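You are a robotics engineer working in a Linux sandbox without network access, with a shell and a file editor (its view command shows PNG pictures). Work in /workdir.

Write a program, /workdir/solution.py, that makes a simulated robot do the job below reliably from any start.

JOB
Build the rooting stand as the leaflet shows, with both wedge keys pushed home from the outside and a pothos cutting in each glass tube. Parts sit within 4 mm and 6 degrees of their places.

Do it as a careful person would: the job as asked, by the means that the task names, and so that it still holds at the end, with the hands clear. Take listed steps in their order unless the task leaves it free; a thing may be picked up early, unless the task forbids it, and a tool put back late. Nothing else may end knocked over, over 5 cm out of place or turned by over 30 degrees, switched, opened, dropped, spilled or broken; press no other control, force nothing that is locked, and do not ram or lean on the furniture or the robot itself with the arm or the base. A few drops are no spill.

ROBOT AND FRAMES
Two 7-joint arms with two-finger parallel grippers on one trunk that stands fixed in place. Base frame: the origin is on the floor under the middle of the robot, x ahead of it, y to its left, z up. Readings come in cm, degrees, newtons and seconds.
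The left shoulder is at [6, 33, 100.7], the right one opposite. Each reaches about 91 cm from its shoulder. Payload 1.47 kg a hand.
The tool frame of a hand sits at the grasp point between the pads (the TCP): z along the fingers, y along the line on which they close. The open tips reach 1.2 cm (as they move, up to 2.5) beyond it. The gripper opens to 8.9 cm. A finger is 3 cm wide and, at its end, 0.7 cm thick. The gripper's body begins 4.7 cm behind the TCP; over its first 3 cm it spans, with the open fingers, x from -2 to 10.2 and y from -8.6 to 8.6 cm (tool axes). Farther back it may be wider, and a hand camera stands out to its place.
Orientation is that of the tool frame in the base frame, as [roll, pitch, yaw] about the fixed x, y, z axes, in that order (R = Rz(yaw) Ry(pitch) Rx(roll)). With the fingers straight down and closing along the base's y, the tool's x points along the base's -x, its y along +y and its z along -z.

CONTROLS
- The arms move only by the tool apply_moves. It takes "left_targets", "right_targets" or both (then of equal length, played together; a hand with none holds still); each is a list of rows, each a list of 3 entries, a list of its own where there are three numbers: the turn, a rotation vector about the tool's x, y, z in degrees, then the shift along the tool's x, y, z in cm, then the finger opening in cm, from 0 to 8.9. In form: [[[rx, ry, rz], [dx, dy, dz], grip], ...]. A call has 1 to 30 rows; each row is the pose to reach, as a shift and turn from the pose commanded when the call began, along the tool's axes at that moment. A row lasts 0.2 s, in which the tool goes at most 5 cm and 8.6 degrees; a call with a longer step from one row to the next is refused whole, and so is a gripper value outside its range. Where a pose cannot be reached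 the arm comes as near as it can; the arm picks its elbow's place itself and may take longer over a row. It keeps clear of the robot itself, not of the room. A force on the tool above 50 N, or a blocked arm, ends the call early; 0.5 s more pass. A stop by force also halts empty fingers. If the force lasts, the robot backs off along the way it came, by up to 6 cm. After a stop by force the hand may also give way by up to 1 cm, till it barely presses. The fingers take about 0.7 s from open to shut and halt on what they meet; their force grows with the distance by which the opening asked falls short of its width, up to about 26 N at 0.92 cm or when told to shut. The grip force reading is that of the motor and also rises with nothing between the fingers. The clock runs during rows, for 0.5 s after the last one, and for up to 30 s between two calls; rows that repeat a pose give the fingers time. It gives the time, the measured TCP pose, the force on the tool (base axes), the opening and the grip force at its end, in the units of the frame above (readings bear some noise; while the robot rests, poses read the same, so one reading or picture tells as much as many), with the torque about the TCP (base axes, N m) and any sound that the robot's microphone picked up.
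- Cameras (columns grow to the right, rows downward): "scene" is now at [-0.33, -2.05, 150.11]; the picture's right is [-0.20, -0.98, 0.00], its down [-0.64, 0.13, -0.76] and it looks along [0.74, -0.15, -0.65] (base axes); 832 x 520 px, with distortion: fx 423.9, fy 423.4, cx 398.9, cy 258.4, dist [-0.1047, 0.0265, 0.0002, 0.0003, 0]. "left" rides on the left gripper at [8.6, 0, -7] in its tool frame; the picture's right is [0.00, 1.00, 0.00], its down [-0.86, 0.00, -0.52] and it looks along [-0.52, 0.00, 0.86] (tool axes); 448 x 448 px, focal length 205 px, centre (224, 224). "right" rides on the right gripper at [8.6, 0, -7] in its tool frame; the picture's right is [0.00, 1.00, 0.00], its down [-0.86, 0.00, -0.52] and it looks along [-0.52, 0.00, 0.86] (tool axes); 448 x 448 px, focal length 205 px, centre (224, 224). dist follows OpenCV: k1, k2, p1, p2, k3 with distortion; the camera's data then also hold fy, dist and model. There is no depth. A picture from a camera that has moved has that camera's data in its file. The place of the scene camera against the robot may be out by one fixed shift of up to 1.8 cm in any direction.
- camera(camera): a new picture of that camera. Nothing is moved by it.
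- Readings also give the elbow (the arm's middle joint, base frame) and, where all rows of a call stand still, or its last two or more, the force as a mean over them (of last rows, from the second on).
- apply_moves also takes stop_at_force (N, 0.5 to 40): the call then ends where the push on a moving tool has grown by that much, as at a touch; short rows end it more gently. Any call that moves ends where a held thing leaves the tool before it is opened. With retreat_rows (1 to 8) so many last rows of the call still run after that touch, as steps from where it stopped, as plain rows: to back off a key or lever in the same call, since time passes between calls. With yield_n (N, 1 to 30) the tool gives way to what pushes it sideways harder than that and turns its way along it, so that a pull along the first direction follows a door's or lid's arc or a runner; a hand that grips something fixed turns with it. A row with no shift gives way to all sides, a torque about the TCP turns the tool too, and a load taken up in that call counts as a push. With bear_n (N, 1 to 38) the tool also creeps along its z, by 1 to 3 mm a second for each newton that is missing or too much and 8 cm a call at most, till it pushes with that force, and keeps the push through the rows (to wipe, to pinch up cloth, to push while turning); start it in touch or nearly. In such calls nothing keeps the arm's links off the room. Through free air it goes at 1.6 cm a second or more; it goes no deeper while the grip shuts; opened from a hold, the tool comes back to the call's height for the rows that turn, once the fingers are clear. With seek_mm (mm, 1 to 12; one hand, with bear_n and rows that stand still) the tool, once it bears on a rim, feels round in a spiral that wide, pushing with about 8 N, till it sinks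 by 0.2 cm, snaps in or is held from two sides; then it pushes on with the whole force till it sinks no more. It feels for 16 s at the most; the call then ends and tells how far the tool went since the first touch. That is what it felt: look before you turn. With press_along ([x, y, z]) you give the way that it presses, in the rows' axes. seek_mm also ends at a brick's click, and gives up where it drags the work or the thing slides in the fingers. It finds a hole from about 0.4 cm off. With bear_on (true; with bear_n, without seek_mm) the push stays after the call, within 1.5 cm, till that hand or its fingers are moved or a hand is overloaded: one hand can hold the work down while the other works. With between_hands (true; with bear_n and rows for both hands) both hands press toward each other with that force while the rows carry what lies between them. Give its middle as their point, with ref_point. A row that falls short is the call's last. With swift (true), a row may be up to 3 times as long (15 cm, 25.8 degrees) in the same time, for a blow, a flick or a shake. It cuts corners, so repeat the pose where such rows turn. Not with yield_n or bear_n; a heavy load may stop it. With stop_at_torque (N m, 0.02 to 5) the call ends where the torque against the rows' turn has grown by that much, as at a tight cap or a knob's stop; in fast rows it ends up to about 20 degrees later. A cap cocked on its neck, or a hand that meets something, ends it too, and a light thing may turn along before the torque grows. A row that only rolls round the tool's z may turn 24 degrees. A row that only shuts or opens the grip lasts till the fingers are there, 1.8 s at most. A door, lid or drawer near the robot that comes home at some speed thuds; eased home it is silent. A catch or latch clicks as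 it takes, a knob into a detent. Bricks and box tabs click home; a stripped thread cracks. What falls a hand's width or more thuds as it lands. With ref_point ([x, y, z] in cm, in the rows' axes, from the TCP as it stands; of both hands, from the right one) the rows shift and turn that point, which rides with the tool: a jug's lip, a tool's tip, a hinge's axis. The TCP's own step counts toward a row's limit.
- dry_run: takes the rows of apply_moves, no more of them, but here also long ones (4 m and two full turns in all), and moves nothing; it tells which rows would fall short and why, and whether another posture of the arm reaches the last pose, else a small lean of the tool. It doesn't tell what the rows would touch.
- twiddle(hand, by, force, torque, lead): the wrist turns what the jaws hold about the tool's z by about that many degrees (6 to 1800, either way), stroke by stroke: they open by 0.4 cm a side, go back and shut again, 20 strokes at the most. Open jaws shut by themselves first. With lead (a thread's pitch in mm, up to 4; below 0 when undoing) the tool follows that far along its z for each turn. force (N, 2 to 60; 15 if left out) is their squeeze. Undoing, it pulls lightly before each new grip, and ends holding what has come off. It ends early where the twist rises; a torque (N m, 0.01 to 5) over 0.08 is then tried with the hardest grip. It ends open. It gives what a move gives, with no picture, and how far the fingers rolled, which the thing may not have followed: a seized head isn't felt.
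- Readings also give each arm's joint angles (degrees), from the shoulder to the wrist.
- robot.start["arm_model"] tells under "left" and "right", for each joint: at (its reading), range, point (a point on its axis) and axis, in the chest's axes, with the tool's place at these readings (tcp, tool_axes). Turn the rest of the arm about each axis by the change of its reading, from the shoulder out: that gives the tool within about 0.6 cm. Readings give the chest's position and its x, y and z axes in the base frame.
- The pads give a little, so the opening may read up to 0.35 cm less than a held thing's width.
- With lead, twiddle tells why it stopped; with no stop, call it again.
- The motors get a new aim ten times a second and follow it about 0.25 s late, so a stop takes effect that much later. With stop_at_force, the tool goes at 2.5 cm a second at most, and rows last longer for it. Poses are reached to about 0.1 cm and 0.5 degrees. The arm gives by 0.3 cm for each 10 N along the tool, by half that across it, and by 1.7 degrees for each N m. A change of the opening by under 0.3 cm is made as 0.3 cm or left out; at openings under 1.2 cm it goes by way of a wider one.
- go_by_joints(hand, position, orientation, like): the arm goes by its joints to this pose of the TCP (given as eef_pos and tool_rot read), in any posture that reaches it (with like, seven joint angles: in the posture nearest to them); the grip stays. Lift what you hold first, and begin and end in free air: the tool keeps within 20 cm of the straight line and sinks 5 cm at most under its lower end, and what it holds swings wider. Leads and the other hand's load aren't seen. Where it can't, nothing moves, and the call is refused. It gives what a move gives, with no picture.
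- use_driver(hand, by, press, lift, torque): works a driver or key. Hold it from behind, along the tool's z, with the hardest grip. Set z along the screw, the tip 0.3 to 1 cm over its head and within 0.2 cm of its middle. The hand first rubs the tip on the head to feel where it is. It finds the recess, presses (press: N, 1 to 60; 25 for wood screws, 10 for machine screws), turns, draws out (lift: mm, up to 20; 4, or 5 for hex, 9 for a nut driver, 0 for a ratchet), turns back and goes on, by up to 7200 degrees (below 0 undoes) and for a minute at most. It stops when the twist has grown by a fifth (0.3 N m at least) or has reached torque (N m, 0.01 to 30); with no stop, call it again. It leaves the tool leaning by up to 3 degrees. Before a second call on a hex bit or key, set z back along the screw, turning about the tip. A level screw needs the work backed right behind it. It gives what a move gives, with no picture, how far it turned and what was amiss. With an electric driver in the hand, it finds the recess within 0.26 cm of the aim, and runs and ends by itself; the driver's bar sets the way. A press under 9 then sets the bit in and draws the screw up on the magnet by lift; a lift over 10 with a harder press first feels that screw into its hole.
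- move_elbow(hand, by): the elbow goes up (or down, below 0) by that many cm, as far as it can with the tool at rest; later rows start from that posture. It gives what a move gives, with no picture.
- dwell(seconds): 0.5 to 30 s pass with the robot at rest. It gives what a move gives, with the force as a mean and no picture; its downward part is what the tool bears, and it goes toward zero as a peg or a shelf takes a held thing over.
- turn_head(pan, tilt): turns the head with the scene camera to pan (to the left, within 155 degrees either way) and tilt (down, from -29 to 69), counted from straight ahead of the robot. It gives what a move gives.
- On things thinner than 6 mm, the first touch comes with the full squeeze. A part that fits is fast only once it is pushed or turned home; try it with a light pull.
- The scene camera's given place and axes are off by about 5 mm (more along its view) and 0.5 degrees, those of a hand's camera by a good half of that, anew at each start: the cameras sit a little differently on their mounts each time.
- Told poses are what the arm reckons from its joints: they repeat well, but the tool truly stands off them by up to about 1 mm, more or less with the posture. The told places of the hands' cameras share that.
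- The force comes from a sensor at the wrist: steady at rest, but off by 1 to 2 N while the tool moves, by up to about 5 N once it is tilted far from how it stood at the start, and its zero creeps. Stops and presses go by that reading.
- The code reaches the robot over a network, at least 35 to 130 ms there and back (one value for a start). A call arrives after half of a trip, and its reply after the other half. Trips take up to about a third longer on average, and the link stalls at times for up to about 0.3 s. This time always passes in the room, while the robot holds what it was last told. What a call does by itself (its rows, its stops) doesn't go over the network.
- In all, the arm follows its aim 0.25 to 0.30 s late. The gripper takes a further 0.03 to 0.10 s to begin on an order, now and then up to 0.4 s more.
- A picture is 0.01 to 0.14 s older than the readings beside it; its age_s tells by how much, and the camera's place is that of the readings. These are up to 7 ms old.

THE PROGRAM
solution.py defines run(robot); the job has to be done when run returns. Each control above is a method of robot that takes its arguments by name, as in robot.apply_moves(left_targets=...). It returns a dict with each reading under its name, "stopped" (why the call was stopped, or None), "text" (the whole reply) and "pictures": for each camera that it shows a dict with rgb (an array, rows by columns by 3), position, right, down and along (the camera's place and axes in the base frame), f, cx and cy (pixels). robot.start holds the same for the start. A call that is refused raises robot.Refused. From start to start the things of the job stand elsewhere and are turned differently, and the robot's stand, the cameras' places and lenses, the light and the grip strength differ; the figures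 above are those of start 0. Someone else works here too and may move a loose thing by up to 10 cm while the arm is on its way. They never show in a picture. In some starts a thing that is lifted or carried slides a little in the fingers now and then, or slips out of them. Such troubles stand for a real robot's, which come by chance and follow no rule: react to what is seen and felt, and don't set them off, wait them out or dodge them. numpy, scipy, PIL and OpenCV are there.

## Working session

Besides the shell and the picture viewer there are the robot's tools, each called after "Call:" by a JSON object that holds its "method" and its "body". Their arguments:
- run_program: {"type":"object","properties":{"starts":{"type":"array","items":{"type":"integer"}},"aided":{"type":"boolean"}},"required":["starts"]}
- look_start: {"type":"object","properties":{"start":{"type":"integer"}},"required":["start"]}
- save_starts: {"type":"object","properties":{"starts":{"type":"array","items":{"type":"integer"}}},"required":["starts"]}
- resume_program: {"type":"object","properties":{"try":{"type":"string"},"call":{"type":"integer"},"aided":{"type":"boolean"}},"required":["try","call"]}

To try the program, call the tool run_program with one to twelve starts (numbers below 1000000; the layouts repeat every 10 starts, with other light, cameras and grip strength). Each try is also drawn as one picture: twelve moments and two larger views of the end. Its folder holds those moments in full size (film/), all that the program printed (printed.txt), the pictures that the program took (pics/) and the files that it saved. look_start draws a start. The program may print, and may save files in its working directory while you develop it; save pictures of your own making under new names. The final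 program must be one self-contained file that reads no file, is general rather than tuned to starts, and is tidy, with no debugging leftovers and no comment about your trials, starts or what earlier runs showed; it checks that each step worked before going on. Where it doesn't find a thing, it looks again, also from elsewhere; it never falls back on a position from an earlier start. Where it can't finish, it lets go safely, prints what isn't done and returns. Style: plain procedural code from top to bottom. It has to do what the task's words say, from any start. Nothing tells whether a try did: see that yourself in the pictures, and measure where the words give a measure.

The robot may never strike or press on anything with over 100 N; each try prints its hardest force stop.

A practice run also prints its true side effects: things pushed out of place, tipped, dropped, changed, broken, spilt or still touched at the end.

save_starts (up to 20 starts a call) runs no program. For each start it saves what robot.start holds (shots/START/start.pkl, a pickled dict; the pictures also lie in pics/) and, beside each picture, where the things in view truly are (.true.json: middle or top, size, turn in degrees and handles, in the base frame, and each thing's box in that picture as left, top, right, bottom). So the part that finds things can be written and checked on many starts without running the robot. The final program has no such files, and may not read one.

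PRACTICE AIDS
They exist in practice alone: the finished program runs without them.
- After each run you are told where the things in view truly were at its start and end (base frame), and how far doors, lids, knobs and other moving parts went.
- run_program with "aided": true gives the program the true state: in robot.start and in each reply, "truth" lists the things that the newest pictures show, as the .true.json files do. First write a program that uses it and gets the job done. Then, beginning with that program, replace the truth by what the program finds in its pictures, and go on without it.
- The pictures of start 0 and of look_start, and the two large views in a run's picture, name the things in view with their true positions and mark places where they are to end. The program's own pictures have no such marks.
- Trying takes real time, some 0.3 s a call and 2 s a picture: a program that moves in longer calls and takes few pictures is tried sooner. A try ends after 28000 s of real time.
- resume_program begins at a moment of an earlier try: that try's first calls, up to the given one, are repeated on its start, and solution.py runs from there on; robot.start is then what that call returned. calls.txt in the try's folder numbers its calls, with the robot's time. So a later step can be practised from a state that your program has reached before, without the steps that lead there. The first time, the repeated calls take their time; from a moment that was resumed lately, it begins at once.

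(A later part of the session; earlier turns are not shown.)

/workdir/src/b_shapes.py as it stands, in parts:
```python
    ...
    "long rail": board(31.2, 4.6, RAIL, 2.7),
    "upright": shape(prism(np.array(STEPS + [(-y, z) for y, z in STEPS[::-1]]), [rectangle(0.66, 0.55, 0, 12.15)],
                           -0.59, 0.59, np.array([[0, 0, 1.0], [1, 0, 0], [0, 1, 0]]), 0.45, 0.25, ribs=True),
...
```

```bash
cd /workdir && cat src/f_handle.py
```

```text
# ---------------------------------------------------------------- ways to take the parts

# Heights on a part at which it can be taken when it lies, and its widths there.
SPOTS = {"upright": [(12.9, 2.56), (7.8, 3.56)], "tube": [(12.9, 2.66), (8.0, 2.66), (3.5, 2.66)], "cutting": [(1.2, 3.2)]}
SQUEEZE = {"tube": 1.8, "cutting": 2.5}     # what the fingers are told to shut to, where that is not fully


def fingers_at(point, azimuth, tilt, width, edge=-1.5):
    """The tool pose that has a point of the fingers' end at a place: their lower corner, or another by its x."""
    R = tool_axes(azimuth, tilt)
    return frame(np.asarray(point, float) - R @ (edge, 0, tip_reach(width)), R)


def drawn_back(T, by):
    return T @ frame((0, 0, -by))


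def option(hand, T, width, gape, cost, back=7.0, rise=2.5, spin=0):
    """A way to take a thing: its width between the fingers, their opening before, and how far it is lifted.

    A round thing that is taken from one side counts as spun about its axis by so much from then on.
    """
    return dict(hand=hand, T=T, width=width, gape=gape, cost=cost, back=back, rise=rise, spin=flat(0, 0, 0, spin))


def board_by_holes(name):
    """The corners of the fingers reach into two holes of a rail or the base, and pinch the wood between them."""
    T, top, options = pose(name), THINGS[name]["shape"]["high"][2], []
    T = T @ flat(0, 0, 0, 90 * np.sign(T[0, 1] + 1e-9))
    for hand, tilt, aside in product(HANDS, (45, 38, 31, 25, 20, 53, 60), (0, -4.8, 4.8)):
        depth = min(1.05, 1.15 * np.sin(np.radians(2 * tilt)))
        grasp = T @ fingers_at((-depth / np.tan(np.radians(2 * tilt)), aside, top - depth), 0, tilt, WEB)
        cost = 0.015 * abs(tilt - 45) + 0.2 * abs(aside) + 0.3 * (hand == "right")
        options.append(option(hand, grasp, WEB, 3.4, cost))
    return options


def upright_by_top(name):
    T = pose(name)
    return [option("left", T @ fingers_at((0, 0, UPRIGHT_TOP - 4.5), 90 * np.sign(T[0, 1]), tilt, 1.2, 0.0),
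                   1.2, 3.0, 0.01 * tilt, back=8.5) for tilt in range(10, 70, 5)]


def key_by_head(name):
    """The fingers pinch the head's sides, best so that the tongue stays free; the camera may be over either end."""
    options = []
    for hand, side, lean, off in product(HANDS, (1, -1), (0, 7, 14, 21, 30, -12, -24, -36), (1.05, 0.2, -0.6)):
        height = 0.3 + 1.5 * abs(np.sin(np.radians(lean)))
        point = (1.2 + off - (1.3 - height) * np.tan(np.radians(lean)), 0, height)
        grasp = pose(name) @ fingers_at(point, 90 + 90 * side, side * lean, 1.2, 0.0)
        options.append(option(hand, grasp, 1.2, 2.6, 0.01 * abs(lean) + 0.15 * (side < 0) + 0.3 * (1.05 - off)))
    return options


def round_by_side(name, z, width, tilts, rise):
    """The fingers' lower corner is beside the axis, at a height on the thing."""
    azimuth = 90 - 90 * np.sign(pose(name)[0, 0] + 1e-9)
    return [option("right", pose(name) @ fingers_at((0, 0, z), azimuth, tilt, width), width, width + 0.8,
                   0.01 * abs(tilt - tilts[0]), rise=rise) for tilt in tilts]


def over_table(T, width):
    """How far a hand that points down has to be drawn back for its finger tips to clear the table."""
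    corners = apply(T, np.c_[rectangle(1.5, width / 2 + 1.1), np.full(4, tip_reach(width))])
    return max(0, (S["table"] + 0.2 - corners[:, 2].min()) / max(-T[2, 2], 0.1))


def across_lying(name):
    """The fingers come down across a long part that lies. Stood up again, it has the hand at its side."""
    options, level = [], on_table(name, pose(name))
    spins = [0] if "upright" in name else range(-50, 51, 10)
    for (z, width), tilt, spin, flip in product(SPOTS[name[:-2]], (60, 70, 80, 90, 105, 120), spins, (0, 180)):
        hold = fingers_at((0, 0, z), 180, tilt, width, 0.0) @ flat(0, 0, 0.7, flip)
        grasp = pose(name) @ flat(0, 0, 0, spin) @ hold
        back, cost = max(over_table(grasp, width), over_table(level @ hold, width)), 0.01 * (tilt - 60 + abs(spin))
        if back < (1.2 if "upright" in name else 0.55):
            options += [option(hand, drawn_back(grasp, back), width, width + 0.8, cost, spin=spin) for hand in HANDS]
    return options


def next_up(name):
    """The side of a thing that is to be up when it is next laid down. A toppled key is turned back step by step."""
    up = on_table(name, pose(name))[2, :3]
    return up if "key" not in name else UP if up[2] > -0.5 else np.array([-1.0, 0, 0])


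def key_to_tip(name):
    """The fingers take a toppled key's head from above, or aslant so that they also clear the table once it is tipped."""
    up, new, options = on_table(name, pose(name))[2, :3], next_up(name), []
    axis, angle, points = unit(np.cross(up, new)), angle_between(up, new), THINGS[name]["shape"]["points"]
    width = 2 - KEY_HEAD if abs(axis[0]) > 0.7 else 1.2
    for hand, share, flip in product(HANDS, (0, 0.36, 0.64), (0, 180)):
        fingers = -turn(axis * angle * share) @ up
        heights = [(points @ side).min() + 0.2 + 1.5 * np.sin(np.radians(angle * part))
                   for side, part in ((up, share), (new, 1 - share))]
        tip = np.linalg.solve([up, new, axis], np.r_[heights, axis[0] * (2 - width / 2)] + (0, 0.7 * (not share), 0))
        grasp = frame(tip, np.c_[np.cross(axis, fingers), axis, fingers]) @ flat(0, 0, -tip_reach(width), flip)
        options.append(option(hand, pose(name) @ grasp, width, width + 1.0, 0.3 * share))
    return options


def ways_to_take(name):
    kind = name.rstrip(" 1234")
    if kind == "key":
        return key_to_tip(name) if toppled(name) else key_by_head(name)
    if kind not in SPOTS:
        return board_by_holes(name)
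    if toppled(name):
        return across_lying(name)
    if kind == "tube":
        return round_by_side(name, TUBE_TOP - 2.0, 2.66, (50, 55, 60, 65, 45, 40), 3.4)
    return upright_by_top(name) if kind == "upright" else round_by_side(name, 0.15, 3.2, (55, 60, 65, 50, 45), STEM + 1)


def best_option(name, goals, hands=HANDS):
    """The way to take a thing that keeps the hand clear and within reach, there and at the thing's later poses.

    The first of these is where it will be let go.
    """
    points, best, chosen = cloud(name), -np.inf, None
    hands = [hand for hand in hands if not held_by(hand) and abs(middle_of(name)[1] - SHOULDER[hand][1]) < 50]
    for way in sorted((way for way in ways_to_take(name) if way["hand"] in hands), key=lambda way: way["cost"]):
        if 1.2 - way["cost"] <= best:
            break
        hand, hold = way["hand"], inverse(pose(name) @ way["spin"]) @ way["T"]
        poses = [way["T"]] + [goal @ hold for goal in goals]
        lifted = shifted(way["T"], (max(T[2, 3] for T in goals + [pose(name)]) - pose(name)[2, 3] + 2) * UP)
        over = max(stretch(hand, T) for T in poses + [lifted, drawn_back(way["T"], way["back"])]) - ARM
        if over < 0.6 and all(abs(azimuth_of(T)) < 135 and T[2, 0] > -0.6 for T in poses):
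            for T in poses[:2]:
                back = drawn_back(T, way["back"])
                poses += [drawn_back(T, 3), back] + [raised(hand, back, back[2, 3] + z) for z in (3, 6, 9)]
            gap = min([hand_gap(T, way["gape"], points) for T in poses]
                      + [hand_gap(shifted(way["T"], z * UP), way["width"], points) for z in (3, 6, 9)])
            worth = min(gap, 1.2) - way["cost"] - max(0, over + 1) / 2
            if gap > 0.05 and worth > best:
                best, chosen = worth, way
    if chosen: dbg('   option', name, chosen['hand'], 'az %.0f tilt %.0f worth %.2f cost %.2f' % (azimuth_of(chosen['T']), np.degrees(np.arcsin(chosen['T'][2, 0])), best, chosen['cost']))  # DEBUG
    return chosen


# ---------------------------------------------------------------- taking and carrying

def approach(name, goals, hands=HANDS):
    """Brings the open fingers round a thing, looking on the way whether all is still where it was."""
    for _ in range(5):
        way = best_option(name, goals(), hands)
        if way is None:
            raise Trouble(f"the {name} cannot be reached")
        hand, hold = way["hand"], inverse(pose(name)) @ way["T"]
        park(other(hand))
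        go(hand, drawn_back(way["T"], way["back"]), way["gape"])
        views = [picture(hand)]
        if leans_anew(name, views):
            continue
        if not still_there(name, views):
            find_again(root(name))
        elif all_in_place(views):
            T = pose(name) @ hold
            if not move(hand, drawn_back(T, 4), T, stop_at_force=5) and still_there(name, [picture(hand)]):
                if np.linalg.norm((pose(name) @ hold - tool_pose(hand))[:3, 3]) < 0.4:
                    return way, hold
            move(hand, drawn_back(T, way["back"]))
    raise Trouble(f"the fingers could not be brought to the {name}")


def take(name, goals, hands=HANDS):
    """Grips a thing, lifts it and sees that it has come along."""
    thing = THINGS[name]
    if thing["hand"]:
        return
    way, hold = approach(name, goals, hands)
    hand, origin, hold = way["hand"], pose(name) @ way["spin"], inverse(way["spin"]) @ hold
    error = inverse(origin @ hold) @ tool_pose(hand)
    if abs(grip(hand, SQUEEZE.get(name[:-2], 0)) - way["width"] + 0.05) > 0.3:
        grip(hand, way["gape"])
        move(hand, drawn_back(S["aim"][hand], way["back"]))
        lose(name)
        raise Trouble(f"the {name} is not between the fingers")
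    error = frame(error[:3, 3] * (1, 0, 1), turn(turn_of(error[:3, :3]) * (0, 1, 0)))
    lift = way["rise"] * (UP if toppled(name) else origin[:3, 2])
    thing.update(origin=(thing["on"], origin, lift), hand=hand, on=None, T=inverse(hold @ error), way=way,
                 pivot=apply(hold, (-0.5, 0, tip_reach(way["width"]) - 1)))
    bring(name, shifted(pose(name), lift), step=1.0)
    score = measure_held(name, picture(hand))
    if pose(name)[2, 3] < origin[2, 3] + lift[2] - 0.45:
        lower_back(name)
        raise Trouble(f"the {name} slid in the fingers and was put back")
    if score > 0.6:
        # The fingers centre what they hold, so what seems to be left over is an error in the camera's place.
        across = 0.7 * apply(thing["T"], thing["pivot"])[1] * np.array([0, -1, 0])
        S["camera"][hand], thing["T"] = shifted(S["camera"][hand], across), shifted(thing["T"], across)
        dbg('   across', hand, _f(across))  # DEBUG


def tool_for(name, goal):
    return goal @ inverse(THINGS[name]["T"])


def bring(name, *goals, **options):
    """Moves a held thing through poses of its own. Gives the reason if it was stopped."""
    thing = THINGS[name]
    stopped = move(thing["hand"], *[tool_for(name, goal) for goal in goals], **options)
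    if opening(thing["hand"]) < thing["way"]["width"] - 0.45 or "left the tool" in (stopped or ""):
        let_go(name)
        lose(name)
        raise Trouble(f"the {name} slipped out of the fingers")
    return stopped


def carry(name, goal, ahead=0.0):
    """Takes the held thing to a pose, at the least height that clears everything.

    With ahead, it stays low till it is so far in front of its goal, and only rises there. If the arm is stopped on
    the way, it goes high over everything instead, in a new posture.
    """
    hand, points = THINGS[name]["hand"], cloud()
    start, front = S["aim"][hand] @ THINGS[name]["T"], shifted(goal, (-ahead, 0, 0))
    lowest = max(start[2, 3], S["table"] + 3.8, 0 if ahead else goal[2, 3])
    for level in np.arange(lowest, max(lowest + 1, S["table"] + 30), 1.0):
        high = max(level, goal[2, 3])
        stops = [(start, level)] + [(front, level), (front, high)] * bool(ahead) + [(goal, high)]
        stops = [shifted(T, (z - T[2, 3]) * UP) for T, z in stops]
        if all(hand_gap(T, opening(hand), points) > 0.9 and load_gap(T, name, points) > (1.0 if ahead else 1.3)
               for T in through([tool_for(name, stop) for stop in stops], 1.5)[1:-1]):
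            break
    if bring(name, *stops, goal, step=2.0):
        move(hand, raised(hand, S["aim"][hand], ceiling() + 22))
        travel(hand, raised(hand, tool_for(name, goal), ceiling() + 22))
        if bring(name, goal, step=2.0):
            raise Trouble(f"the {name} could not be carried to its place")


def measure_held(name, view):
    """Finds how a held thing lies between the fingers: it may have slid down along the pads or turned on them.

    An upright shows only its edge to the camera of the hand that holds it, so the other hand looks as well.
    """
    thing, trials = THINGS[name], []
    views = [view] + [picture(other(thing["hand"])) for _ in range(name.startswith("upright"))]
    before, across = thing["T"], abs(thing["T"][1, :3]) > 0.7
    down = -tool_pose(thing["hand"])[2, :3]
    for slide, swing in [(0, 0.15)] + [(slide, 2.0) for slide in np.arange(0, 3.1, 0.5)]:
        thing["T"] = shifted(before, slide * down)
        fit(views, {name: np.r_[np.where(across, 0.06, 0.2), np.where(across, swing, 0.15)]}, (4, 3, 2, 1.5))
        trials.append((match(name) - (0.05 + 3 / (thing["count"] + 5)) * (swing > 1) - 0.02 * (slide > 0), thing["T"]))
    score, thing["T"] = max(trials, key=lambda trial: trial[0])
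    d = inverse(before) @ thing["T"]; dbg('   held', name, _f([t[0] for t in trials]), thing['count'], _f(apply(d, thing['pivot']) - thing['pivot']), _f(turn_of(d[:3, :3])))  # DEBUG
    return score


def let_go(name, on=None):
    """Opens the fingers and draws them back the way they came."""
    thing = THINGS[name]
    hand, way = thing["hand"], thing["way"]
    thing.update(T=pose(name), hand=None, on=on, pivot=(0, 0, 0))
    grip(hand, way["gape"])
    move(hand, drawn_back(S["aim"][hand], way["back"]), step=1.5)


def lower_back(name):
    """Lowers the held thing to where it was taken from and lets go."""
    on, origin, _ = THINGS[name]["origin"]
    bring(name, shifted(origin, -0.1 * UP), step=0.15, stop_at_force=2.5)
    let_go(name, on)
    put(name, origin)


def put_back():
    """Returns whatever the hands hold to where it was taken from."""
    for name in filter(None, map(held_by, HANDS)):
        thing = THINGS[name]
        carry(name, shifted(*thing["origin"][1:]))
        measure_held(name, picture(thing["hand"]))
        lower_back(name)


def give_up():
    """Lowers whatever the hands still hold till it rests on something, and lets go."""
    for name in filter(None, map(held_by, HANDS)):
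        height = apply(pose(name), THINGS[name]["shape"]["points"])[:, 2].min() - S["table"]
        bring(name, shifted(pose(name), -height * UP), step=0.4, stop_at_force=2.5)
        let_go(name)


def set_down(name, place):
    """Carries the held thing to a free place on the table and leaves it there."""
    hand = THINGS[name]["hand"]
    for _ in range(3):
        goal = place()
        carry(name, shifted(goal, 3.8 * UP))
        view = picture(hand)
        measure_held(name, view)
        if all_in_place([view]):
            bring(name, shifted(goal, 0.6 * UP), step=0.4, stop_at_force=4)
            bring(name, shifted(goal, -0.1 * UP), step=0.15, stop_at_force=2.5)
            if pose(name)[2, 3] < goal[2, 3] + 0.5:
                break
    else:
        raise Trouble(f"the {name} could not be set down")
    let_go(name)
    put(name, on_table(name, pose(name)))
    if not still_there(name, [picture(hand)]):
        find_again(name)


# ---------------------------------------------------------------- making room

def free_place(name, near, pull, turns=None, least=0.25):
    """The roomiest pose for a thing on the table, not behind or right of the base, drawn towards a point; or None."""
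    taken = np.any([footprint(n, 0.1) for n in roots() if n != name], 0)
    to_things, to_edge = (cv2.distanceTransform(np.uint8(m), cv2.DIST_L2, 5) / 4 for m in (~taken, S["bare"]))
    (x, y), best, place = pose("base")[:2, 3], -np.inf, None
    for R in turns or [turn((yaw + 90 * np.sign(pose(name)[1, 0] + 1e-9)) * UP) for yaw in range(-12, 13, 3)]:
        outside = beyond(name, frame(R=R), KERNEL)
        body, fingers = np.uint8(outside < 0), np.uint8(outside < (0.4 if "rail" in name else 1.3))
        room = np.minimum(cv2.erode(to_things, fingers), cv2.erode(to_edge, body, borderValue=0))
        merit = np.minimum(room, 2.0) - pull * np.linalg.norm(GRID - near, axis=-1)
        merit[(room < least) | (GRID[..., 0] > min(x, 68)) | (GRID[..., 1] < y - 10)] = -np.inf
        cell = np.unravel_index(merit.argmax(), merit.shape)
        if merit[cell] > best:
            best, place = merit[cell], on_table(name, frame((*GRID[cell], 0), R))
    return place


def shift_aside(name, near, pull, turns=None):
    """Moves a thing to a free place on the table."""
    def place():
        T = free_place(name, near, pull, turns)
        if T is None:
            raise Trouble(f"there is no room on the table for the {name}")
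        return T

    take(name, lambda: [place()])
    set_down(name, place)


def lay_out(name, wanted):
    """Moves a thing to open table, turned as near to a wanted heading as the hand can manage.

    A toppled key is tipped back on the way, if that can be done. What stays toppled gets its top to the left, where there is room for the hand.
    """
    near = pose("base")[:2, 3] - (14, 0)
    for up, off in product((next_up(name), None), sorted(range(-150, 181, 30), key=abs)):
        R = on_table(name, pose(name), up)[:3, :3]
        swing = wanted - heading(R[:, 0]) if R[2, 2] > 0.7 else 90 - heading(R[:, 2] - 0.1 * R[:, 0])
        turns = [turn((swing + off) * UP) @ R]
        place = free_place(name, near, 0.3, turns)
        if place is not None and best_option(name, [place]):
            return shift_aside(name, near, 0.3, turns)
    raise Trouble(f"the {name} cannot be reached")


def fetch(name, goals, hands=HANDS):
    """Takes a part in a way that suits its seat. If it lies badly for that, it is first laid out on open table."""
    for _ in range(5):
        if name not in roots() or not ("key" in name and toppled(name)) and best_option(name, goals(), hands):
            break
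        lay_out(name, heading(goals()[0][:3, 0]))
    take(name, goals, hands)


def slide_base_back():
    """Takes the base, just clear of the table, back to where it first stood."""
    home = S["homes"].pop()
    way, hold = approach("base", lambda: [home])
    hand = way["hand"]
    if abs(grip(hand, 0) - WEB) < 0.3:
        move(hand, shifted(S["aim"][hand], 0.5 * UP), shifted(home @ hold, 0.5 * UP), step=0.4, stop_at_force=18)
        put("base", on_table("base", tool_pose(hand) @ inverse(hold)))
        move(hand, pose("base") @ hold, step=0.15)
    grip(hand, way["gape"])
    move(hand, drawn_back(S["aim"][hand], way["back"]), step=1.5)
    if not still_there("base", [picture(hand)]):
        find_again("base")


def next_move():
    """The first of the fewest moves of things on the table that end with the long rail in front of the base."""
    y = pose("base")[1, 3]
    back, front, last = ("wide rail", (100, y), 2.0), ("wide rail", (0, y), 2.0), ("long rail", (54, y + 2), 0.03)
    keys = [(f"key {k}", (54, 42), 0.3) for k in (1, 2)]
    before = {name: pose(name) for name in roots()}
    for plan in ([last], [back, last], [front, last], keys + [last], keys + [back, last], keys + [front, last]):
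        moves = []
        for name, near, pull in plan:
            place = free_place(name, near, pull, least=0.35)
            if place is not None and np.linalg.norm(place[:3, 3] - pose(name)[:3, 3]) > 2:
                moves.append((name, near, pull))
                put(name, place)
        for name, T in before.items():
            put(name, T)
        if last in moves:
            return moves[0]
    raise Trouble("there is no room to bring the long rail within reach")


def bring_near(name):
    """Makes room in front of the base and lays the long rail there: behind the stand it would be out of reach."""
    put_back()
    for _ in range(8):
        upper = [n for n in roots() if n != name and not THINGS[n]["lost"] and perched(n)]
        if upper:
            shift_aside(upper[0], pose(upper[0])[:2, 3], 0.3)
        elif perched(name) or pose(name)[0, 3] > pose("base")[0, 3]:
            shift_aside(*next_move())
        else:
            return
    raise Trouble(f"the {name} could not be brought within reach")
```

```bash
cd /workdir && cat src/g_job.py src/z_debug.py dev/v.py dev/s.sh dev/r.py
```

```text
# ---------------------------------------------------------------- fitting the parts

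FOOT = BASE_TOP - TENON     # the height of an upright's foot over the base's
DECK = FOOT + LONG_STEP + RAIL
TUBE_FOOT = 0.8
AHEAD = 11.0                # small parts are carried low, and raised so far in front of the stand
TAPS = [(0, 0), (-1, 0), (1, 0), (0, 1), (0, -1), (-1, 1), (1, -1), (-1, -1), (1, 1), (-2, 0), (2, 0), (0, 2), (0, -2)]


def seat(name, up=0.0):
    """A part's pose in the stand, raised by so much, and turned end for end if that is nearer to how it is now."""
    T = pose("base") @ shifted(THINGS[name]["seat"], up * UP)
    return T if (T[:3, 0] + UP) @ pose(name)[:3, 0] > 0 else T @ flat(0, 0, 0, 180)


def in_seat(name):
    return THINGS[name]["on"] == "base" and np.linalg.norm(pose(name)[:3, 3] - seat(name)[:3, 3]) < 0.4


def present(name, place, ahead=0.0):
    """Carries the held part to a place by the stand, and looks at both from there."""
    for _ in range(3):
        carry(name, place(), ahead * (pose(name)[2, 3] < place()[2, 3] - 3))
        view = picture(THINGS[name]["hand"])
        if still_there("base", [view]):
            measure_held(name, view)
            return
        find_again("base")
    raise Trouble("the stand does not show where it should")


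def feel_in(name, goal, entries, spread=0.08, push=5.0, short=0.0):
    """Lowers the held part into its seat. Where it lands on the rim of an opening, it tries a little to the side."""
    for height in entries:
        for tap in TAPS:
            aside = shifted(goal, spread * np.r_[tap, 0])
            bring(name, shifted(aside, (height + 0.4) * UP), step=0.4, stop_at_force=4)
            bring(name, shifted(aside, (height - 0.55) * UP), step=0.12, stop_at_force=2.5)
            dbg('      tap', name, height, tap, _f(pose(name)[:3, 3] - goal[:3, 3]), _f(turn_of(pose(name)[:3, :3] @ goal[:3, :3].T)))  # DEBUG
            if pose(name)[2, 3] < goal[2, 3] + height - 0.35:
                goal = aside
                break
        else:
            raise Trouble(f"the {name} does not go in")
    bring(name, shifted(goal, (short + 0.5) * UP), step=0.4, stop_at_force=push)
    landed = bring(name, shifted(goal, (short or -0.9) * UP), step=0.1, stop_at_force=push)
    dbg('      end', name, _f(pose(name)[:3, 3] - goal[:3, 3]), _f(turn_of(pose(name)[:3, :3] @ goal[:3, :3].T)))  # DEBUG
    if pose(name)[2, 3] > goal[2, 3] + short + 0.45 or not (landed or short):
        raise Trouble(f"the {name} does not come to rest in its seat")


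def sits(name, local, views):
    """Tells whether a part shows in its seat, given in the base's frame. If it shows higher up, it gets that pose."""
    thing, trials = THINGS[name], []
    thing.update(on="base", T=pose("base") @ local)
    if not still_there("base", views):
        return False
    goal = pose(name)
    for height in (0, 0.8, 1.6, 2.4):
        put(name, shifted(goal, height * UP))
        fit(views, {name: SEATED * (2, 2, 2, 1, 1, 1)})
        trials.append((match(name) - 0.05 * (height > 0), pose(name)))
    score, T = max(trials, key=lambda trial: trial[0])
    dbg('   sits', name, _f([t[0] for t in trials]), _f(T[:3, 3] - goal[:3, 3]))  # DEBUG
    high = T[2, 3] > goal[2, 3] + 0.4
    thing.update(lost=score < FOUND, T=T if high else goal)
    return score >= FOUND and not high


def insert(name, entries, **how):
    """Puts the held part into its seat and sees that it sits there, if need be from other places too."""
    thing, goal = THINGS[name], seat(name)
    hand, local = thing["hand"], inverse(pose("base")) @ goal
    try:
        feel_in(name, goal, entries, **how)
        let_go(name, "base")
    except Trouble:
        if thing["hand"]:
            raise
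    for azimuth in (None, 0, 35):
        if azimuth is not None:
            top = apply(pose("base") @ local, thing["shape"]["level"] * UP)
            go(hand, viewpoint(hand, top, 24, azimuth * (1 if hand == "right" else -1), 65))
        if sits(name, local, [picture(hand)]):
            return
    if thing["lost"]:
        lose(name)
    raise Trouble(f"the {name} does not sit in its place")


def fit_upright(name):
    fetch(name, lambda: [seat(name), seat(name, 3)])
    present(name, lambda: seat(name, TENON + 1.3))
    insert(name, [TENON])


def fit_rail(name):
    step = THINGS[name]["seat"][2, 3] - FOOT
    over = UPRIGHT_TOP + 1.0 - step
    fetch(name, lambda: [seat(name), seat(name, over)])
    present(name, lambda: shifted(seat(name, over), (-7, 0, 0)))
    bring(name, seat(name, over))
    insert(name, [z - step for z in (UPRIGHT_TOP, LONG_STEP) if z > step + 1])


def upright_at(side):
    return max(("upright 1", "upright 2"), key=lambda name: side * pose(name)[1, 3])


def key_seat(side, out=0.0, up=0.0):
    """A key's pose in the upright on one side, drawn out and raised by so much."""
    hole = apply(pose(upright_at(side)), (0, 0, LONG_STEP + RAIL))
    return frame(hole, pose("base")[:3, :3]) @ flat(side * (0.6 - KEY_HEAD + out), 0, up, 90 - 90 * side)


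def look_at_upright(side, views):
    if not still_there("base", views):
        raise Trouble("the stand does not show where it should")
    fit(views, {upright_at(side): SEATED})


def start_key(name, side):
    """Lays the key on the long rail, outside the upright, and slides its tongue halfway into the hole."""
    hand = HANDS[side < 0]
    THINGS[name]["slots"] = [("base", inverse(pose("base")) @ key_seat(side, out)) for out in np.arange(0, 2.2, 0.35)]
    fetch(name, lambda: [key_seat(side), key_seat(side, 4.5, 1.2)], [hand])
    present(name, lambda: key_seat(side, 4.5, 1.2), AHEAD)
    bring(name, key_seat(side, 2.9, 1.2), key_seat(side, 2.9, 0.7))
    look_at_upright(side, [picture(hand)])
    bring(name, key_seat(side, 2.9, -0.5), step=0.08, stop_at_force=1.5)
    up = (inverse(key_seat(side)) @ pose(name))[2, 3] + 0.1
    dbg('      touch', name, _f((inverse(key_seat(side)) @ pose(name))[:3, 3]))  # DEBUG
    for aside in (0, 0.09, -0.09, 0.18, -0.18):
        start, end = (key_seat(side, out, up) @ frame((0, aside, 0)) for out in (2.9, 1.1))
        bring(name, shifted(start, 0.3 * UP), start, step=0.3)
        before = force(hand)
        stopped = bring(name, end, step=0.15, stop_at_force=2)
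        dbg('      end', name, aside, _f((inverse(key_seat(side)) @ pose(name))[:3, 3]), _f(force(hand) - before))  # DEBUG
        if not stopped and (force(hand) - before) @ end[:3, 0] < 0.9:
            let_go(name, "base")
            return
        bring(name, start, step=0.5)
    raise Trouble(f"the {name} does not go into its hole")


def key_gap(name, side, views):
    """How far the key's head stands off its upright."""
    trials = []
    for out in np.arange(0, 3.0, 0.4):
        put(name, key_seat(side, out))
        fit(views, {name: np.array([0.3, 0.08, 0.02, 0.1, 0.1, 2.0])})
        trials.append((match(name), pose(name)))
    score, T = max(trials, key=lambda trial: trial[0])
    put(name, T)
    dbg('      gap', name, _f([t[0] for t in trials]), THINGS[name]['count'], _f((inverse(key_seat(side)) @ T)[:3, 3]))  # DEBUG
    if score < FOUND:
        lose(name)
        raise Trouble(f"the {name} does not show on the rail")
    return max(0.0, (inverse(key_seat(side)) @ T)[0, 3])


def press_key(name, side):
    """Pinches the key's head and the upright together, which drives the wedge home without pushing the stand."""
    hand, home = HANDS[side < 0], 1.2 + 2 - KEY_HEAD

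    def pinch():
        point = apply(key_seat(side), (2 - home / 2, 0.75 * side, 0.9))
        return fingers_at(point, along(pose("base"), -90) + 90, 15, home)

    park(other(hand))
    go(hand, drawn_back(pinch(), 5), 6.0)
    views = [picture(hand)]
    look_at_upright(side, views)
    out = key_gap(name, side, views)
    if out < 0.12:
        return
    grip(hand, home + 2 * out + 0.8)
    move(hand, pinch(), stop_at_force=4)
    grip(hand, home + out + 0.3)
    width = grip(hand, 0)
    grip(hand, width + 0.9)
    move(hand, drawn_back(S["aim"][hand], 5))
    views = [picture(hand)]
    look_at_upright(side, views)
    if key_gap(name, side, views) > 0.3 or abs(width - home) > 0.3:
        raise Trouble(f"the {name} is not home")


def fit_key(name):
    if THINGS[name]["on"] != "base":
        start_key(name, THINGS[name]["side"])
    press_key(name, THINGS[name]["side"])


def fit_tube(name):
    """The tube is let go a little above its seat where the fingers would otherwise meet the rail or a key."""
    fetch(name, lambda: [seat(name, 1.6), seat(name, DECK + 0.7)])
    present(name, lambda: seat(name, DECK + 1.2 - TUBE_FOOT), AHEAD)
    corner = apply(tool_for(name, seat(name)), (-1.5, 0, tip_reach(2.66)))[2] - pose("base")[2, 3] - DECK
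    short = max(0.0, (0.8 if abs(THINGS[name]["seat"][0, 3]) > 5 else 0.25) - corner)
    insert(name, [z - TUBE_FOOT - 0.5 for z in (DECK, FOOT + WIDE_STEP + RAIL)], short=short)


def fit_cutting(name):
    fetch(name, lambda: [seat(name), seat(name, STEM + 1.5)])
    present(name, lambda: seat(name, STEM + 1.2), AHEAD)
    insert(name, [STEM, PLUG], spread=0.15, push=2.5)


# ---------------------------------------------------------------- the job

def attempt(step, name):
    """Runs a step. After trouble it looks for what is lost and tries again; after more, from the beginning."""
    for count in range(6):
        try:
            if base_is_off():
                slide_base_back()
            if count in (2, 4):
                put_back()
                for hand in HANDS:
                    all_in_place(overview(hand))
            for lost in [n for n in roots() if THINGS[n]["lost"]]:
                look_for(lost)
            if THINGS[name]["lost"] and name in roots():
                raise Trouble(f"the {name} was not found")
            if step is fit_key or not in_seat(name):
                step(name)
            return
        except (Trouble, S["robot"].Refused) as trouble:
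            print(f"Try {count + 1}: {trouble}")
            dbg('TROUBLE', trouble)  # DEBUG
    raise Trouble(f"the {name} is not in its place")


def in_order(kind, count, key):
    return sorted((f"{kind} {k + 1}" for k in range(count)), key=lambda name: pose(name)[key])


def steps():
    """Gives every part its seat. The result is the steps of the job, in the leaflet's order.

    The keys are looked at once more after the tubes, whose fitting may have nudged them.
    """
    uprights, keys, rails = in_order("upright", 2, (1, 3)), in_order("key", 2, (1, 0)), ["wide rail", "long rail"]
    tubes, cuttings = in_order("tube", 4, (0, 3)), in_order("cutting", 4, (0, 3))
    seats = ([flat(x, 0, FOOT, 0) for x in (-SLOT, SLOT)] + [flat(0, 0, FOOT + z, 0) for z in (WIDE_STEP, LONG_STEP)]
             + [flat(x, 0, z, 90) for z in (TUBE_FOOT, TUBE_FOOT + TUBE_TOP) for x in HOLES[::-1]])
    for name, local in zip(uprights + rails + tubes + cuttings, seats):
        THINGS[name].update(seat=local, slots=THINGS[name]["slots"] + [("base", local)])
    for name, side in zip(keys, (-1, 1)):
        THINGS[name]["side"] = side
    order = [(bring_near, rails[1:]), (fit_upright, uprights), (fit_rail, rails), (fit_key, keys),
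             (fit_tube, tubes), (fit_key, keys[::-1]), (fit_cutting, cuttings)]
    return [(step, name) for step, names in order for name in names]


def stand_clear():
    """Puts back what is still held and takes the hands away."""
    for action in (put_back, give_up, lambda: park("left"), lambda: park("right")):
        try:
            action()
        except (Trouble, S["robot"].Refused) as trouble:
            print(f"While standing clear: {trouble}")


def run(robot):
    begin(robot)
    left_to_do = None
    try:
        survey()
        left_to_do = steps()
        while left_to_do:
            attempt(*left_to_do[0])
            left_to_do.pop(0)
        print("The rooting stand is built.")
    except (Trouble, robot.Refused) as trouble:
        parts = dict.fromkeys(name for _, name in left_to_do) if left_to_do else ["all parts"]
        print(f"Stopped: {trouble}. Not done: {', '.join(parts)}.")
    stand_clear()


# ---- DEBUG ONLY
import pickle, traceback
LOG = []
_DBG = open('dbg.txt', 'w')
def dbg(*a): print(*a, file=_DBG, flush=True)
_picture, _move, _travel, _grip = picture, move, travel, grip
def _now(): return '%6.1f' % S['last']['time']
class _Spy:
    def __init__(self, robot): self._r = robot; self.n = 0; self.reply = None
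    def __getattr__(self, k):
        a = getattr(self._r, k)
        if k in ('start', 'Refused') or not callable(a): return a
        def call(*p, **kw):
            self.n += 1; self.reply = a(*p, **kw); return self.reply
        return call
def _tag(): return '#%d %s' % (S['robot'].n, _now())
def picture(camera):
    v = _picture(camera); reply = S['robot'].reply
    LOG.append(dict(name='%03d' % len(LOG), cam=camera, pic=reply['pictures'][camera], truth=reply.get('truth'), read={k: x for k, x in S['last'].items() if k not in ('pictures', 'truth')},
                    things={n: {k: x for k, x in t.items() if k != 'shape'} for n, t in THINGS.items()}, mount={c: m.copy() for c, m in S['mount'].items()}, camera=S['camera'], table=S['table'], call=S['robot'].n,
                    state=__import__("copy").deepcopy({k: x for k, x in S.items() if k not in ("robot", "last")})))
    v['name'] = LOG[-1]['name']
    dbg(_tag(), 'pic', camera, LOG[-1]['name'])
    return v
def _sound():
    return [l for l in S['last']['text'].split('\n') if not l.startswith(('time', 'left_', 'right_', 'chest', 'head', 'truth', 'left joints', 'right joints')) and 'joints allow' not in l and l.strip()] or ''
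def _f(a, n=2): return '[' + ' '.join(('%.*f' % (n, x)) for x in a) + ']'
def _report(kind, hand, goal, r):
    e = tool_pose(hand); L = S['last']
    dbg(_tag(), kind, hand[0], _f(goal[:3, 3]), 'e', _f(e[:3, 3] - goal[:3, 3]), _f(turn_of(e[:3, :3] @ goal[:3, :3].T), 1), 'F', _f(L[hand + '_ft_force'], 1), _f(L[hand + '_ft_torque']), 'w', L[hand + '_grip_width'], _f(L[hand + '_joint angles'], 0) if kind == 'travel' or r else '', 'elb', int(L[hand + '_elbow'][2]), r or '', _sound() if not r else '')
    return r
def move(hand, *goals, **k): return _report('move', hand, goals[-1], _move(hand, *goals, **k))
def travel(hand, goal): return _report('travel', hand, goal, _travel(hand, goal))
def grip(hand, width):
    r = _grip(hand, width); dbg(_tag(), 'grip', hand[0], round(width, 2), '->', r, S['last'][hand + '_finger_force'], _f(S['last'][hand + '_ft_force'], 1), _sound()); return r
_run = run
def run(robot):
    np.set_printoptions(suppress=True, linewidth=200)
    try: _run(_Spy(robot))
    except BaseException: dbg(traceback.format_exc()); print(traceback.format_exc()[-600:])
    finally: pickle.dump(LOG, open('log.pkl', 'wb'))
def resume(robot, run, k):
    l = pickle.load(open(f'/workdir/runs/{run}/log.pkl', 'rb'))[k]
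    S.clear(); THINGS.clear(); S.update(l['state']); S.update(robot=robot, last=robot.start, mount=l['mount'])
    if 'arm_model' not in robot.start: robot.start.update({k: v for k, v in pickle.load(open('/workdir/shots/0/start.pkl', 'rb')).items() if k not in robot.start})
    for k2, v in l['read'].items(): robot.start.setdefault(k2, v)
    S['aim'] = {h: tool_pose(h) for h in HANDS}; S['grip'] = dict(S['grip'])
    for n, t in l['things'].items(): add(n, t['T']).update(t)
# forced drops, for practising the recovery: DROPS = {name: how many times}
DROPS = {}; _ARM = {}
_carry = carry
def carry(name, goal, *a, **k):
    if DROPS.get(name, 0) > 0 and np.linalg.norm(goal[:3, 3] - pose(name)[:3, 3]) > 6:
        DROPS[name] -= 1; _ARM['name'] = name
    try: return _carry(name, goal, *a, **k)
    finally: _ARM.clear()
def _rng():
    if 'rng' not in globals(): globals()['rng'] = np.random.default_rng(int(1e3 * abs(np.sum(S['robot'].start['pictures']['left']['rgb'][::7, ::7]))) % 2**31)
    return rng
def _apply_moves(self, **kw):
    key = [k for k in kw if k.endswith('_targets')][0]; rows = kw[key]
    def call(**kw):
        self.n += 1; self.reply = self._r.apply_moves(**kw); return self.reply
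    if not _ARM or len(rows) < 4: return call(**kw)
    name = _ARM.pop('name'); w = THINGS[name]['way']['width']; k = int(_rng().integers(0, len(rows) - 2))
    dbg('FORCED DROP', name, k, len(rows))
    call(**{key: [r if i < k else [r[0], r[1], w + 0.5] for i, r in enumerate(rows[:k + 4])]})
    return dict(call(**{key: [[[0, 0, 0], [0, 0, 0], rows[0][2]]]}), stopped='the held thing left the tool')
_Spy.apply_moves = _apply_moves

_steps = steps
def steps():
    DROPS.update({f'{kind} {_rng().integers(n) + 1}' if n else kind: 1 for kind, n in KINDS})
    return _steps()
KINDS = [('upright', 2), ('key', 2), ('cutting', 4), ('tube', 4)]
#!/bin/sh
# usage: s.sh run [from-call to-call]  : short log
awk -v a=${2:-0} -v b=${3:-99999} '/^#/{n=substr($1,2)+0} n>=a&&n<=b' /workdir/runs/$1/dbg.txt | grep -E "${4:-tap|end |held|there|option|TROUBLE|touch|gap|sits|LOOKED|MISSING|lean|across|pic|short|left the}" | sed -E 's/^#([0-9]+) +([0-9.]+) pic (.)[a-z]+ ([0-9]+)/#\1 \3\4/' | awk '/^#[0-9]+ [lr][0-9]+$/{printf "%s ",$0;next}{print}' | sed -E 's/ +/ /g' | cut -c1-${5:-190}

def run(robot):
    robot = S["robot"] = robot
    resume(robot, "015_start60", 14)
    hand = "left"
    T0 = S["aim"][hand]
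    for up, shift, yaw in ((0.35, (2.5, 0.5, 0), 0), (0.15, (-3, 2.5, 0), 3), (0.55, (0, -2.5, 0), -3)):
        T = shifted(T0, up * UP)
        move(hand, T, step=0.3)
        grip(hand, 0)
        move(hand, shifted(T, 0.4 * UP), step=0.15)
        picture(hand)
        T1 = frame(T[:3, 3] + shift, turn(yaw * UP) @ T[:3, :3])
        move(hand, shifted(T1, 0.4 * UP), step=0.4, stop_at_force=12)
        picture(hand)
        move(hand, T1, step=0.15)
        grip(hand, 4.1)
        picture(hand)
        T0 = shifted(T1, -up * UP)
```

```bash
cd /workdir && sed -i 's/rectangle(0.66, 0.55, 0, 12.15)/rectangle(0.66, 0.55, 0, 12.45)/' src/b_shapes.py && cp -r src src_v4 && dev/build.sh && grep -c FORCED solution.py; cat dev/mock.py | head -120; cat dev/surv.py
```

```text
1
# usage: mock.py N [thing]   kinematic dry run of the job on all layouts, with one random displacement
import os; os.environ['OMP_NUM_THREADS']='1'; os.environ['OPENBLAS_NUM_THREADS']='1'
exec(open('/workdir/dev/dev0.py').read()); exec(open('/workdir/src/g_job.py').read())
import copy, multiprocessing as mp
cv2.setNumThreads(1)
def _f(a,n=2): return np.round(a,n)
RUNS=['013_start40','014_start51','014_start42','013_start43','014_start54','013_start45','014_start46','014_start47','014_start48','014_start49']
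class R:
    class Refused(Exception): pass
NOTES=[]; VERB=False
def dbg(*a):
    if VERB and 'option' in a[0]: print(*a, pose(a[1])[:3,3].round(1), 'up', pose(a[1])[2,:3].round(1), 'x', int(heading(pose(a[1])[:3,0])), 'z', int(heading(pose(a[1])[:3,2])))
def tool_pose(hand): return S['aim'][hand]
def opening(hand): return S['w'][hand]
def force(hand): return np.zeros(3)
def check(hand,T,what):
    s=stretch(hand,T)
    if s>64.8: NOTES.append(('reach',S['step'],round(s,1)))
    g=hand_gap(T,opening(hand),cloud(S['step'][1],*S.get('skip',())))
    if g<0.02 and not S.get('press'): NOTES.append(('touch',S['step'],what,hand))
def move(hand,*goals,step=2.5,**o):
    if o.get('stop_at_force',9)>4.5 and step>0.5:
        for a,b in zip((S['aim'][hand],)+goals,goals):
            for T in between(a,b,2.5): check(hand,T,'move')
    elif stretch(hand,goals[-1])>64.8: NOTES.append(('reach',S['step'],round(stretch(hand,goals[-1]),1)))
    S['aim'][hand]=goals[-1]
def travel(hand,goal): S['aim'][hand]=goal; check(hand,goal,'travel')
def grip(hand,w):
    S['w'][hand]=w if w>2.55 or w==S['way']['gape'] else S['way']['width'] if not S.get('press') else 2.78
    return S['w'][hand]
_best=best_option
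def best_option(name,*a):
    S['way']=_best(name,*a); S['skip']=(name,); return S['way']
_press=press_key
def press_key(*a):
    S['press']=True
    try: _press(*a)
    finally: S['press']=False
_lay=lay_out
def lay_out(*a): S['lay']+=1; _lay(*a)
def picture(hand): return None
def still_there(n,v): return True
def all_in_place(v): return True
def leans_anew(n,v): return False
def measure_held(n,v): return 0
def look_at_upright(s,v): pass
def key_gap(n,side,v):
    put(n,key_seat(side)); S['gap']=S.get('gap',0)+1; return 1.1*(S['gap'] in (1,3))
def feel_in(name,goal,entries,short=0,**k): bring(name,shifted(goal,short*UP),step=1)
def sits(name,local,v): THINGS[name].update(on='base',T=pose('base')@local); return True
STATE={}
for r in RUNS:
    L=load(r); STATE[r]={k:x for k,x in [l for l in L if 'bare' in l['state']][0].items() if k!='truth'}
def displace(name,rng):
    T=pose(name); others=np.any([footprint(n,0.8) for n in roots() if n!=name],0)|~S['bare']
    for _ in range(200):
        a=rng.uniform(0,360); d=rng.uniform(3,10)
        put(name,shifted(T,d*turn(a*UP)[:,0]))
        if not (footprint(name,0.2)&others).any() and pose(name)[0,3]<87: return (pose(name)[:2,3]-T[:2,3]).round(1)
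    put(name,T)
def drop(name,rng):
    others=np.any([footprint(n,0.1) for n in roots() if n!=name],0)|~S['bare']; t=THINGS[name]; t['on']=None; f=t['shape']['falls']
    for _ in range(500):
        i=rng.integers(len(f)); yaw=rng.uniform(-180,180); xy=np.array([rng.uniform(52,68),pose('base')[1,3]+rng.uniform(-20,12)+12*(name[0] in 'ku')])
        T=on_table(name,frame((*xy,0),turn(yaw*UP)@f[i])); put(name,T); put(name,shifted(T,np.r_[xy-middle_of(name)[:2],0]))
        if not (footprint(name,0.1)&others).any(): return (name,int(i),int(yaw),xy.round(1).tolist())
def one(job):
    r,seed,which=job
    l=STATE[r]; THINGS.clear()
    for n,t in l['things'].items(): add(n,t['T'],t['on'])
    S.update(copy.deepcopy(l['state'])); S.update(robot=R,w={h:8.9 for h in HANDS},gap=0,lay=0,step=('start',''))
    S['aim']={h:frame(np.array(PARKED[h][0])+74*UP,tool_axes(*PARKED[h][1:])) for h in HANDS}
    S['homes']=[pose('base')]*2
    NOTES.clear(); rng=np.random.default_rng(seed*10+RUNS.index(r)); todo=steps(); ev=None
    when=rng.choice([0,0,1,1,2,3] if which=='base' else [0,0,1,1,2,3,4,5,9,15]) if seed else -1
    for k,(step,name,*a) in enumerate(todo):
        if which and which.startswith('drop'):
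            if not ev and name.startswith(which[4:]) and rng.random()<{'u':.5,'k':.5,'t':.3,'c':.3}.get(name[0],1): ev=drop(name,rng)
        elif k==when:
            n=which or str(rng.choice([n for n in roots()])); 
            if n in roots(): ev=(n,k,displace(n,rng),pose(n)[:2,3].round(1))
        S['step']=(step.__name__,name)
        try:
            if base_is_off(): S['step']=('slide','base'); slide_base_back(); S['step']=(step.__name__,name)
            step(name,*a)
        except Trouble as t: NOTES.append(('TROUBLE',S['step'],str(t))); break
        if ev and which and which.startswith('drop') and step is not bring_near: break
    S['stat']=S['lay']
    return r[-2:],seed,(ev,S['lay']),sorted({n[:2]:n for n in NOTES}.values())
if __name__=='__main__':
    N=int(sys.argv[1]); which=sys.argv[2] if len(sys.argv)>2 and sys.argv[2]!='any' else None
    if len(sys.argv)>3:
        VERB=True; print(one(([r for r in RUNS if r.endswith(sys.argv[3])][0],N,which))); sys.exit()
    jobs=[(r,s,which) for s in (range(1,N+1) if N else [0]) for r in RUNS]; bad=0; L=[]
    with mp.Pool() as p:
        for r,seed,ev,notes in p.imap(one,jobs):
            L.append(ev[1] if ev[0] else -1)
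            if notes: bad+=1; print(r,seed,ev,notes[:3])
    print(bad,'of',len(jobs),'lay-outs (first: no event)',np.bincount(np.array(L)+1))
# the survey's searches on logged pictures
exec(open('/workdir/dev/dev0.py').read())
import glob
from multiprocessing import Pool
cv2.setNumThreads(1)
def work(run):
    try: L=load(run)
    except Exception: return ''
    if len(L)<8 or [l['cam'] for l in L[:6]]!=['right']*3+['left']*3 or L[0]['things']: return ''
    V=[restore(l) for l in L[:6]]; S['camera']=L[0]['state']['camera'] if 'state' in L[0] and 'camera' in L[0]['state'] else S['camera']; views={'right':V[:3],'left':V[3:]}; truth=[t for v in V for t in v['truth']]
    out=run[-2:]+' '
    for name,hand in SEEN_BY.items():
        taken=roots(); enter(name); ok=search(views[hand],name,taken)
        try: e=error(name,truth)
        except ValueError: e=np.zeros(4); out+=' ?'
        bad=not ok or np.linalg.norm(e[:2])>.9 or abs(e[3])>6
        out+=' %s%.2f/%.2f%s'%(name[0],S['trials'][0][0],([t[0] for t in S['trials'] if t[0]<S['trials'][0][0]-.12]+[0])[0],'(%d)'%S['n']*('key' in name)+' BAD'*int(bad))
        fit(V,{n:RESTING for n in roots()},mounts=True)
    return out+'  min %.2f'%min(match(n) for n in roots())
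_search=search
def search(views,name,taken):
    r=_search(views,name,taken); fit(views,{name:LYING*0}); S['n']=THINGS[name]['count']; return r
runs=[f.split('/')[-1] for p in sys.argv[1:] for f in sorted(glob.glob(f'/workdir/runs/{p}*'))]
print('\n'.join(filter(None,Pool(2).map(work,runs,1))))
```

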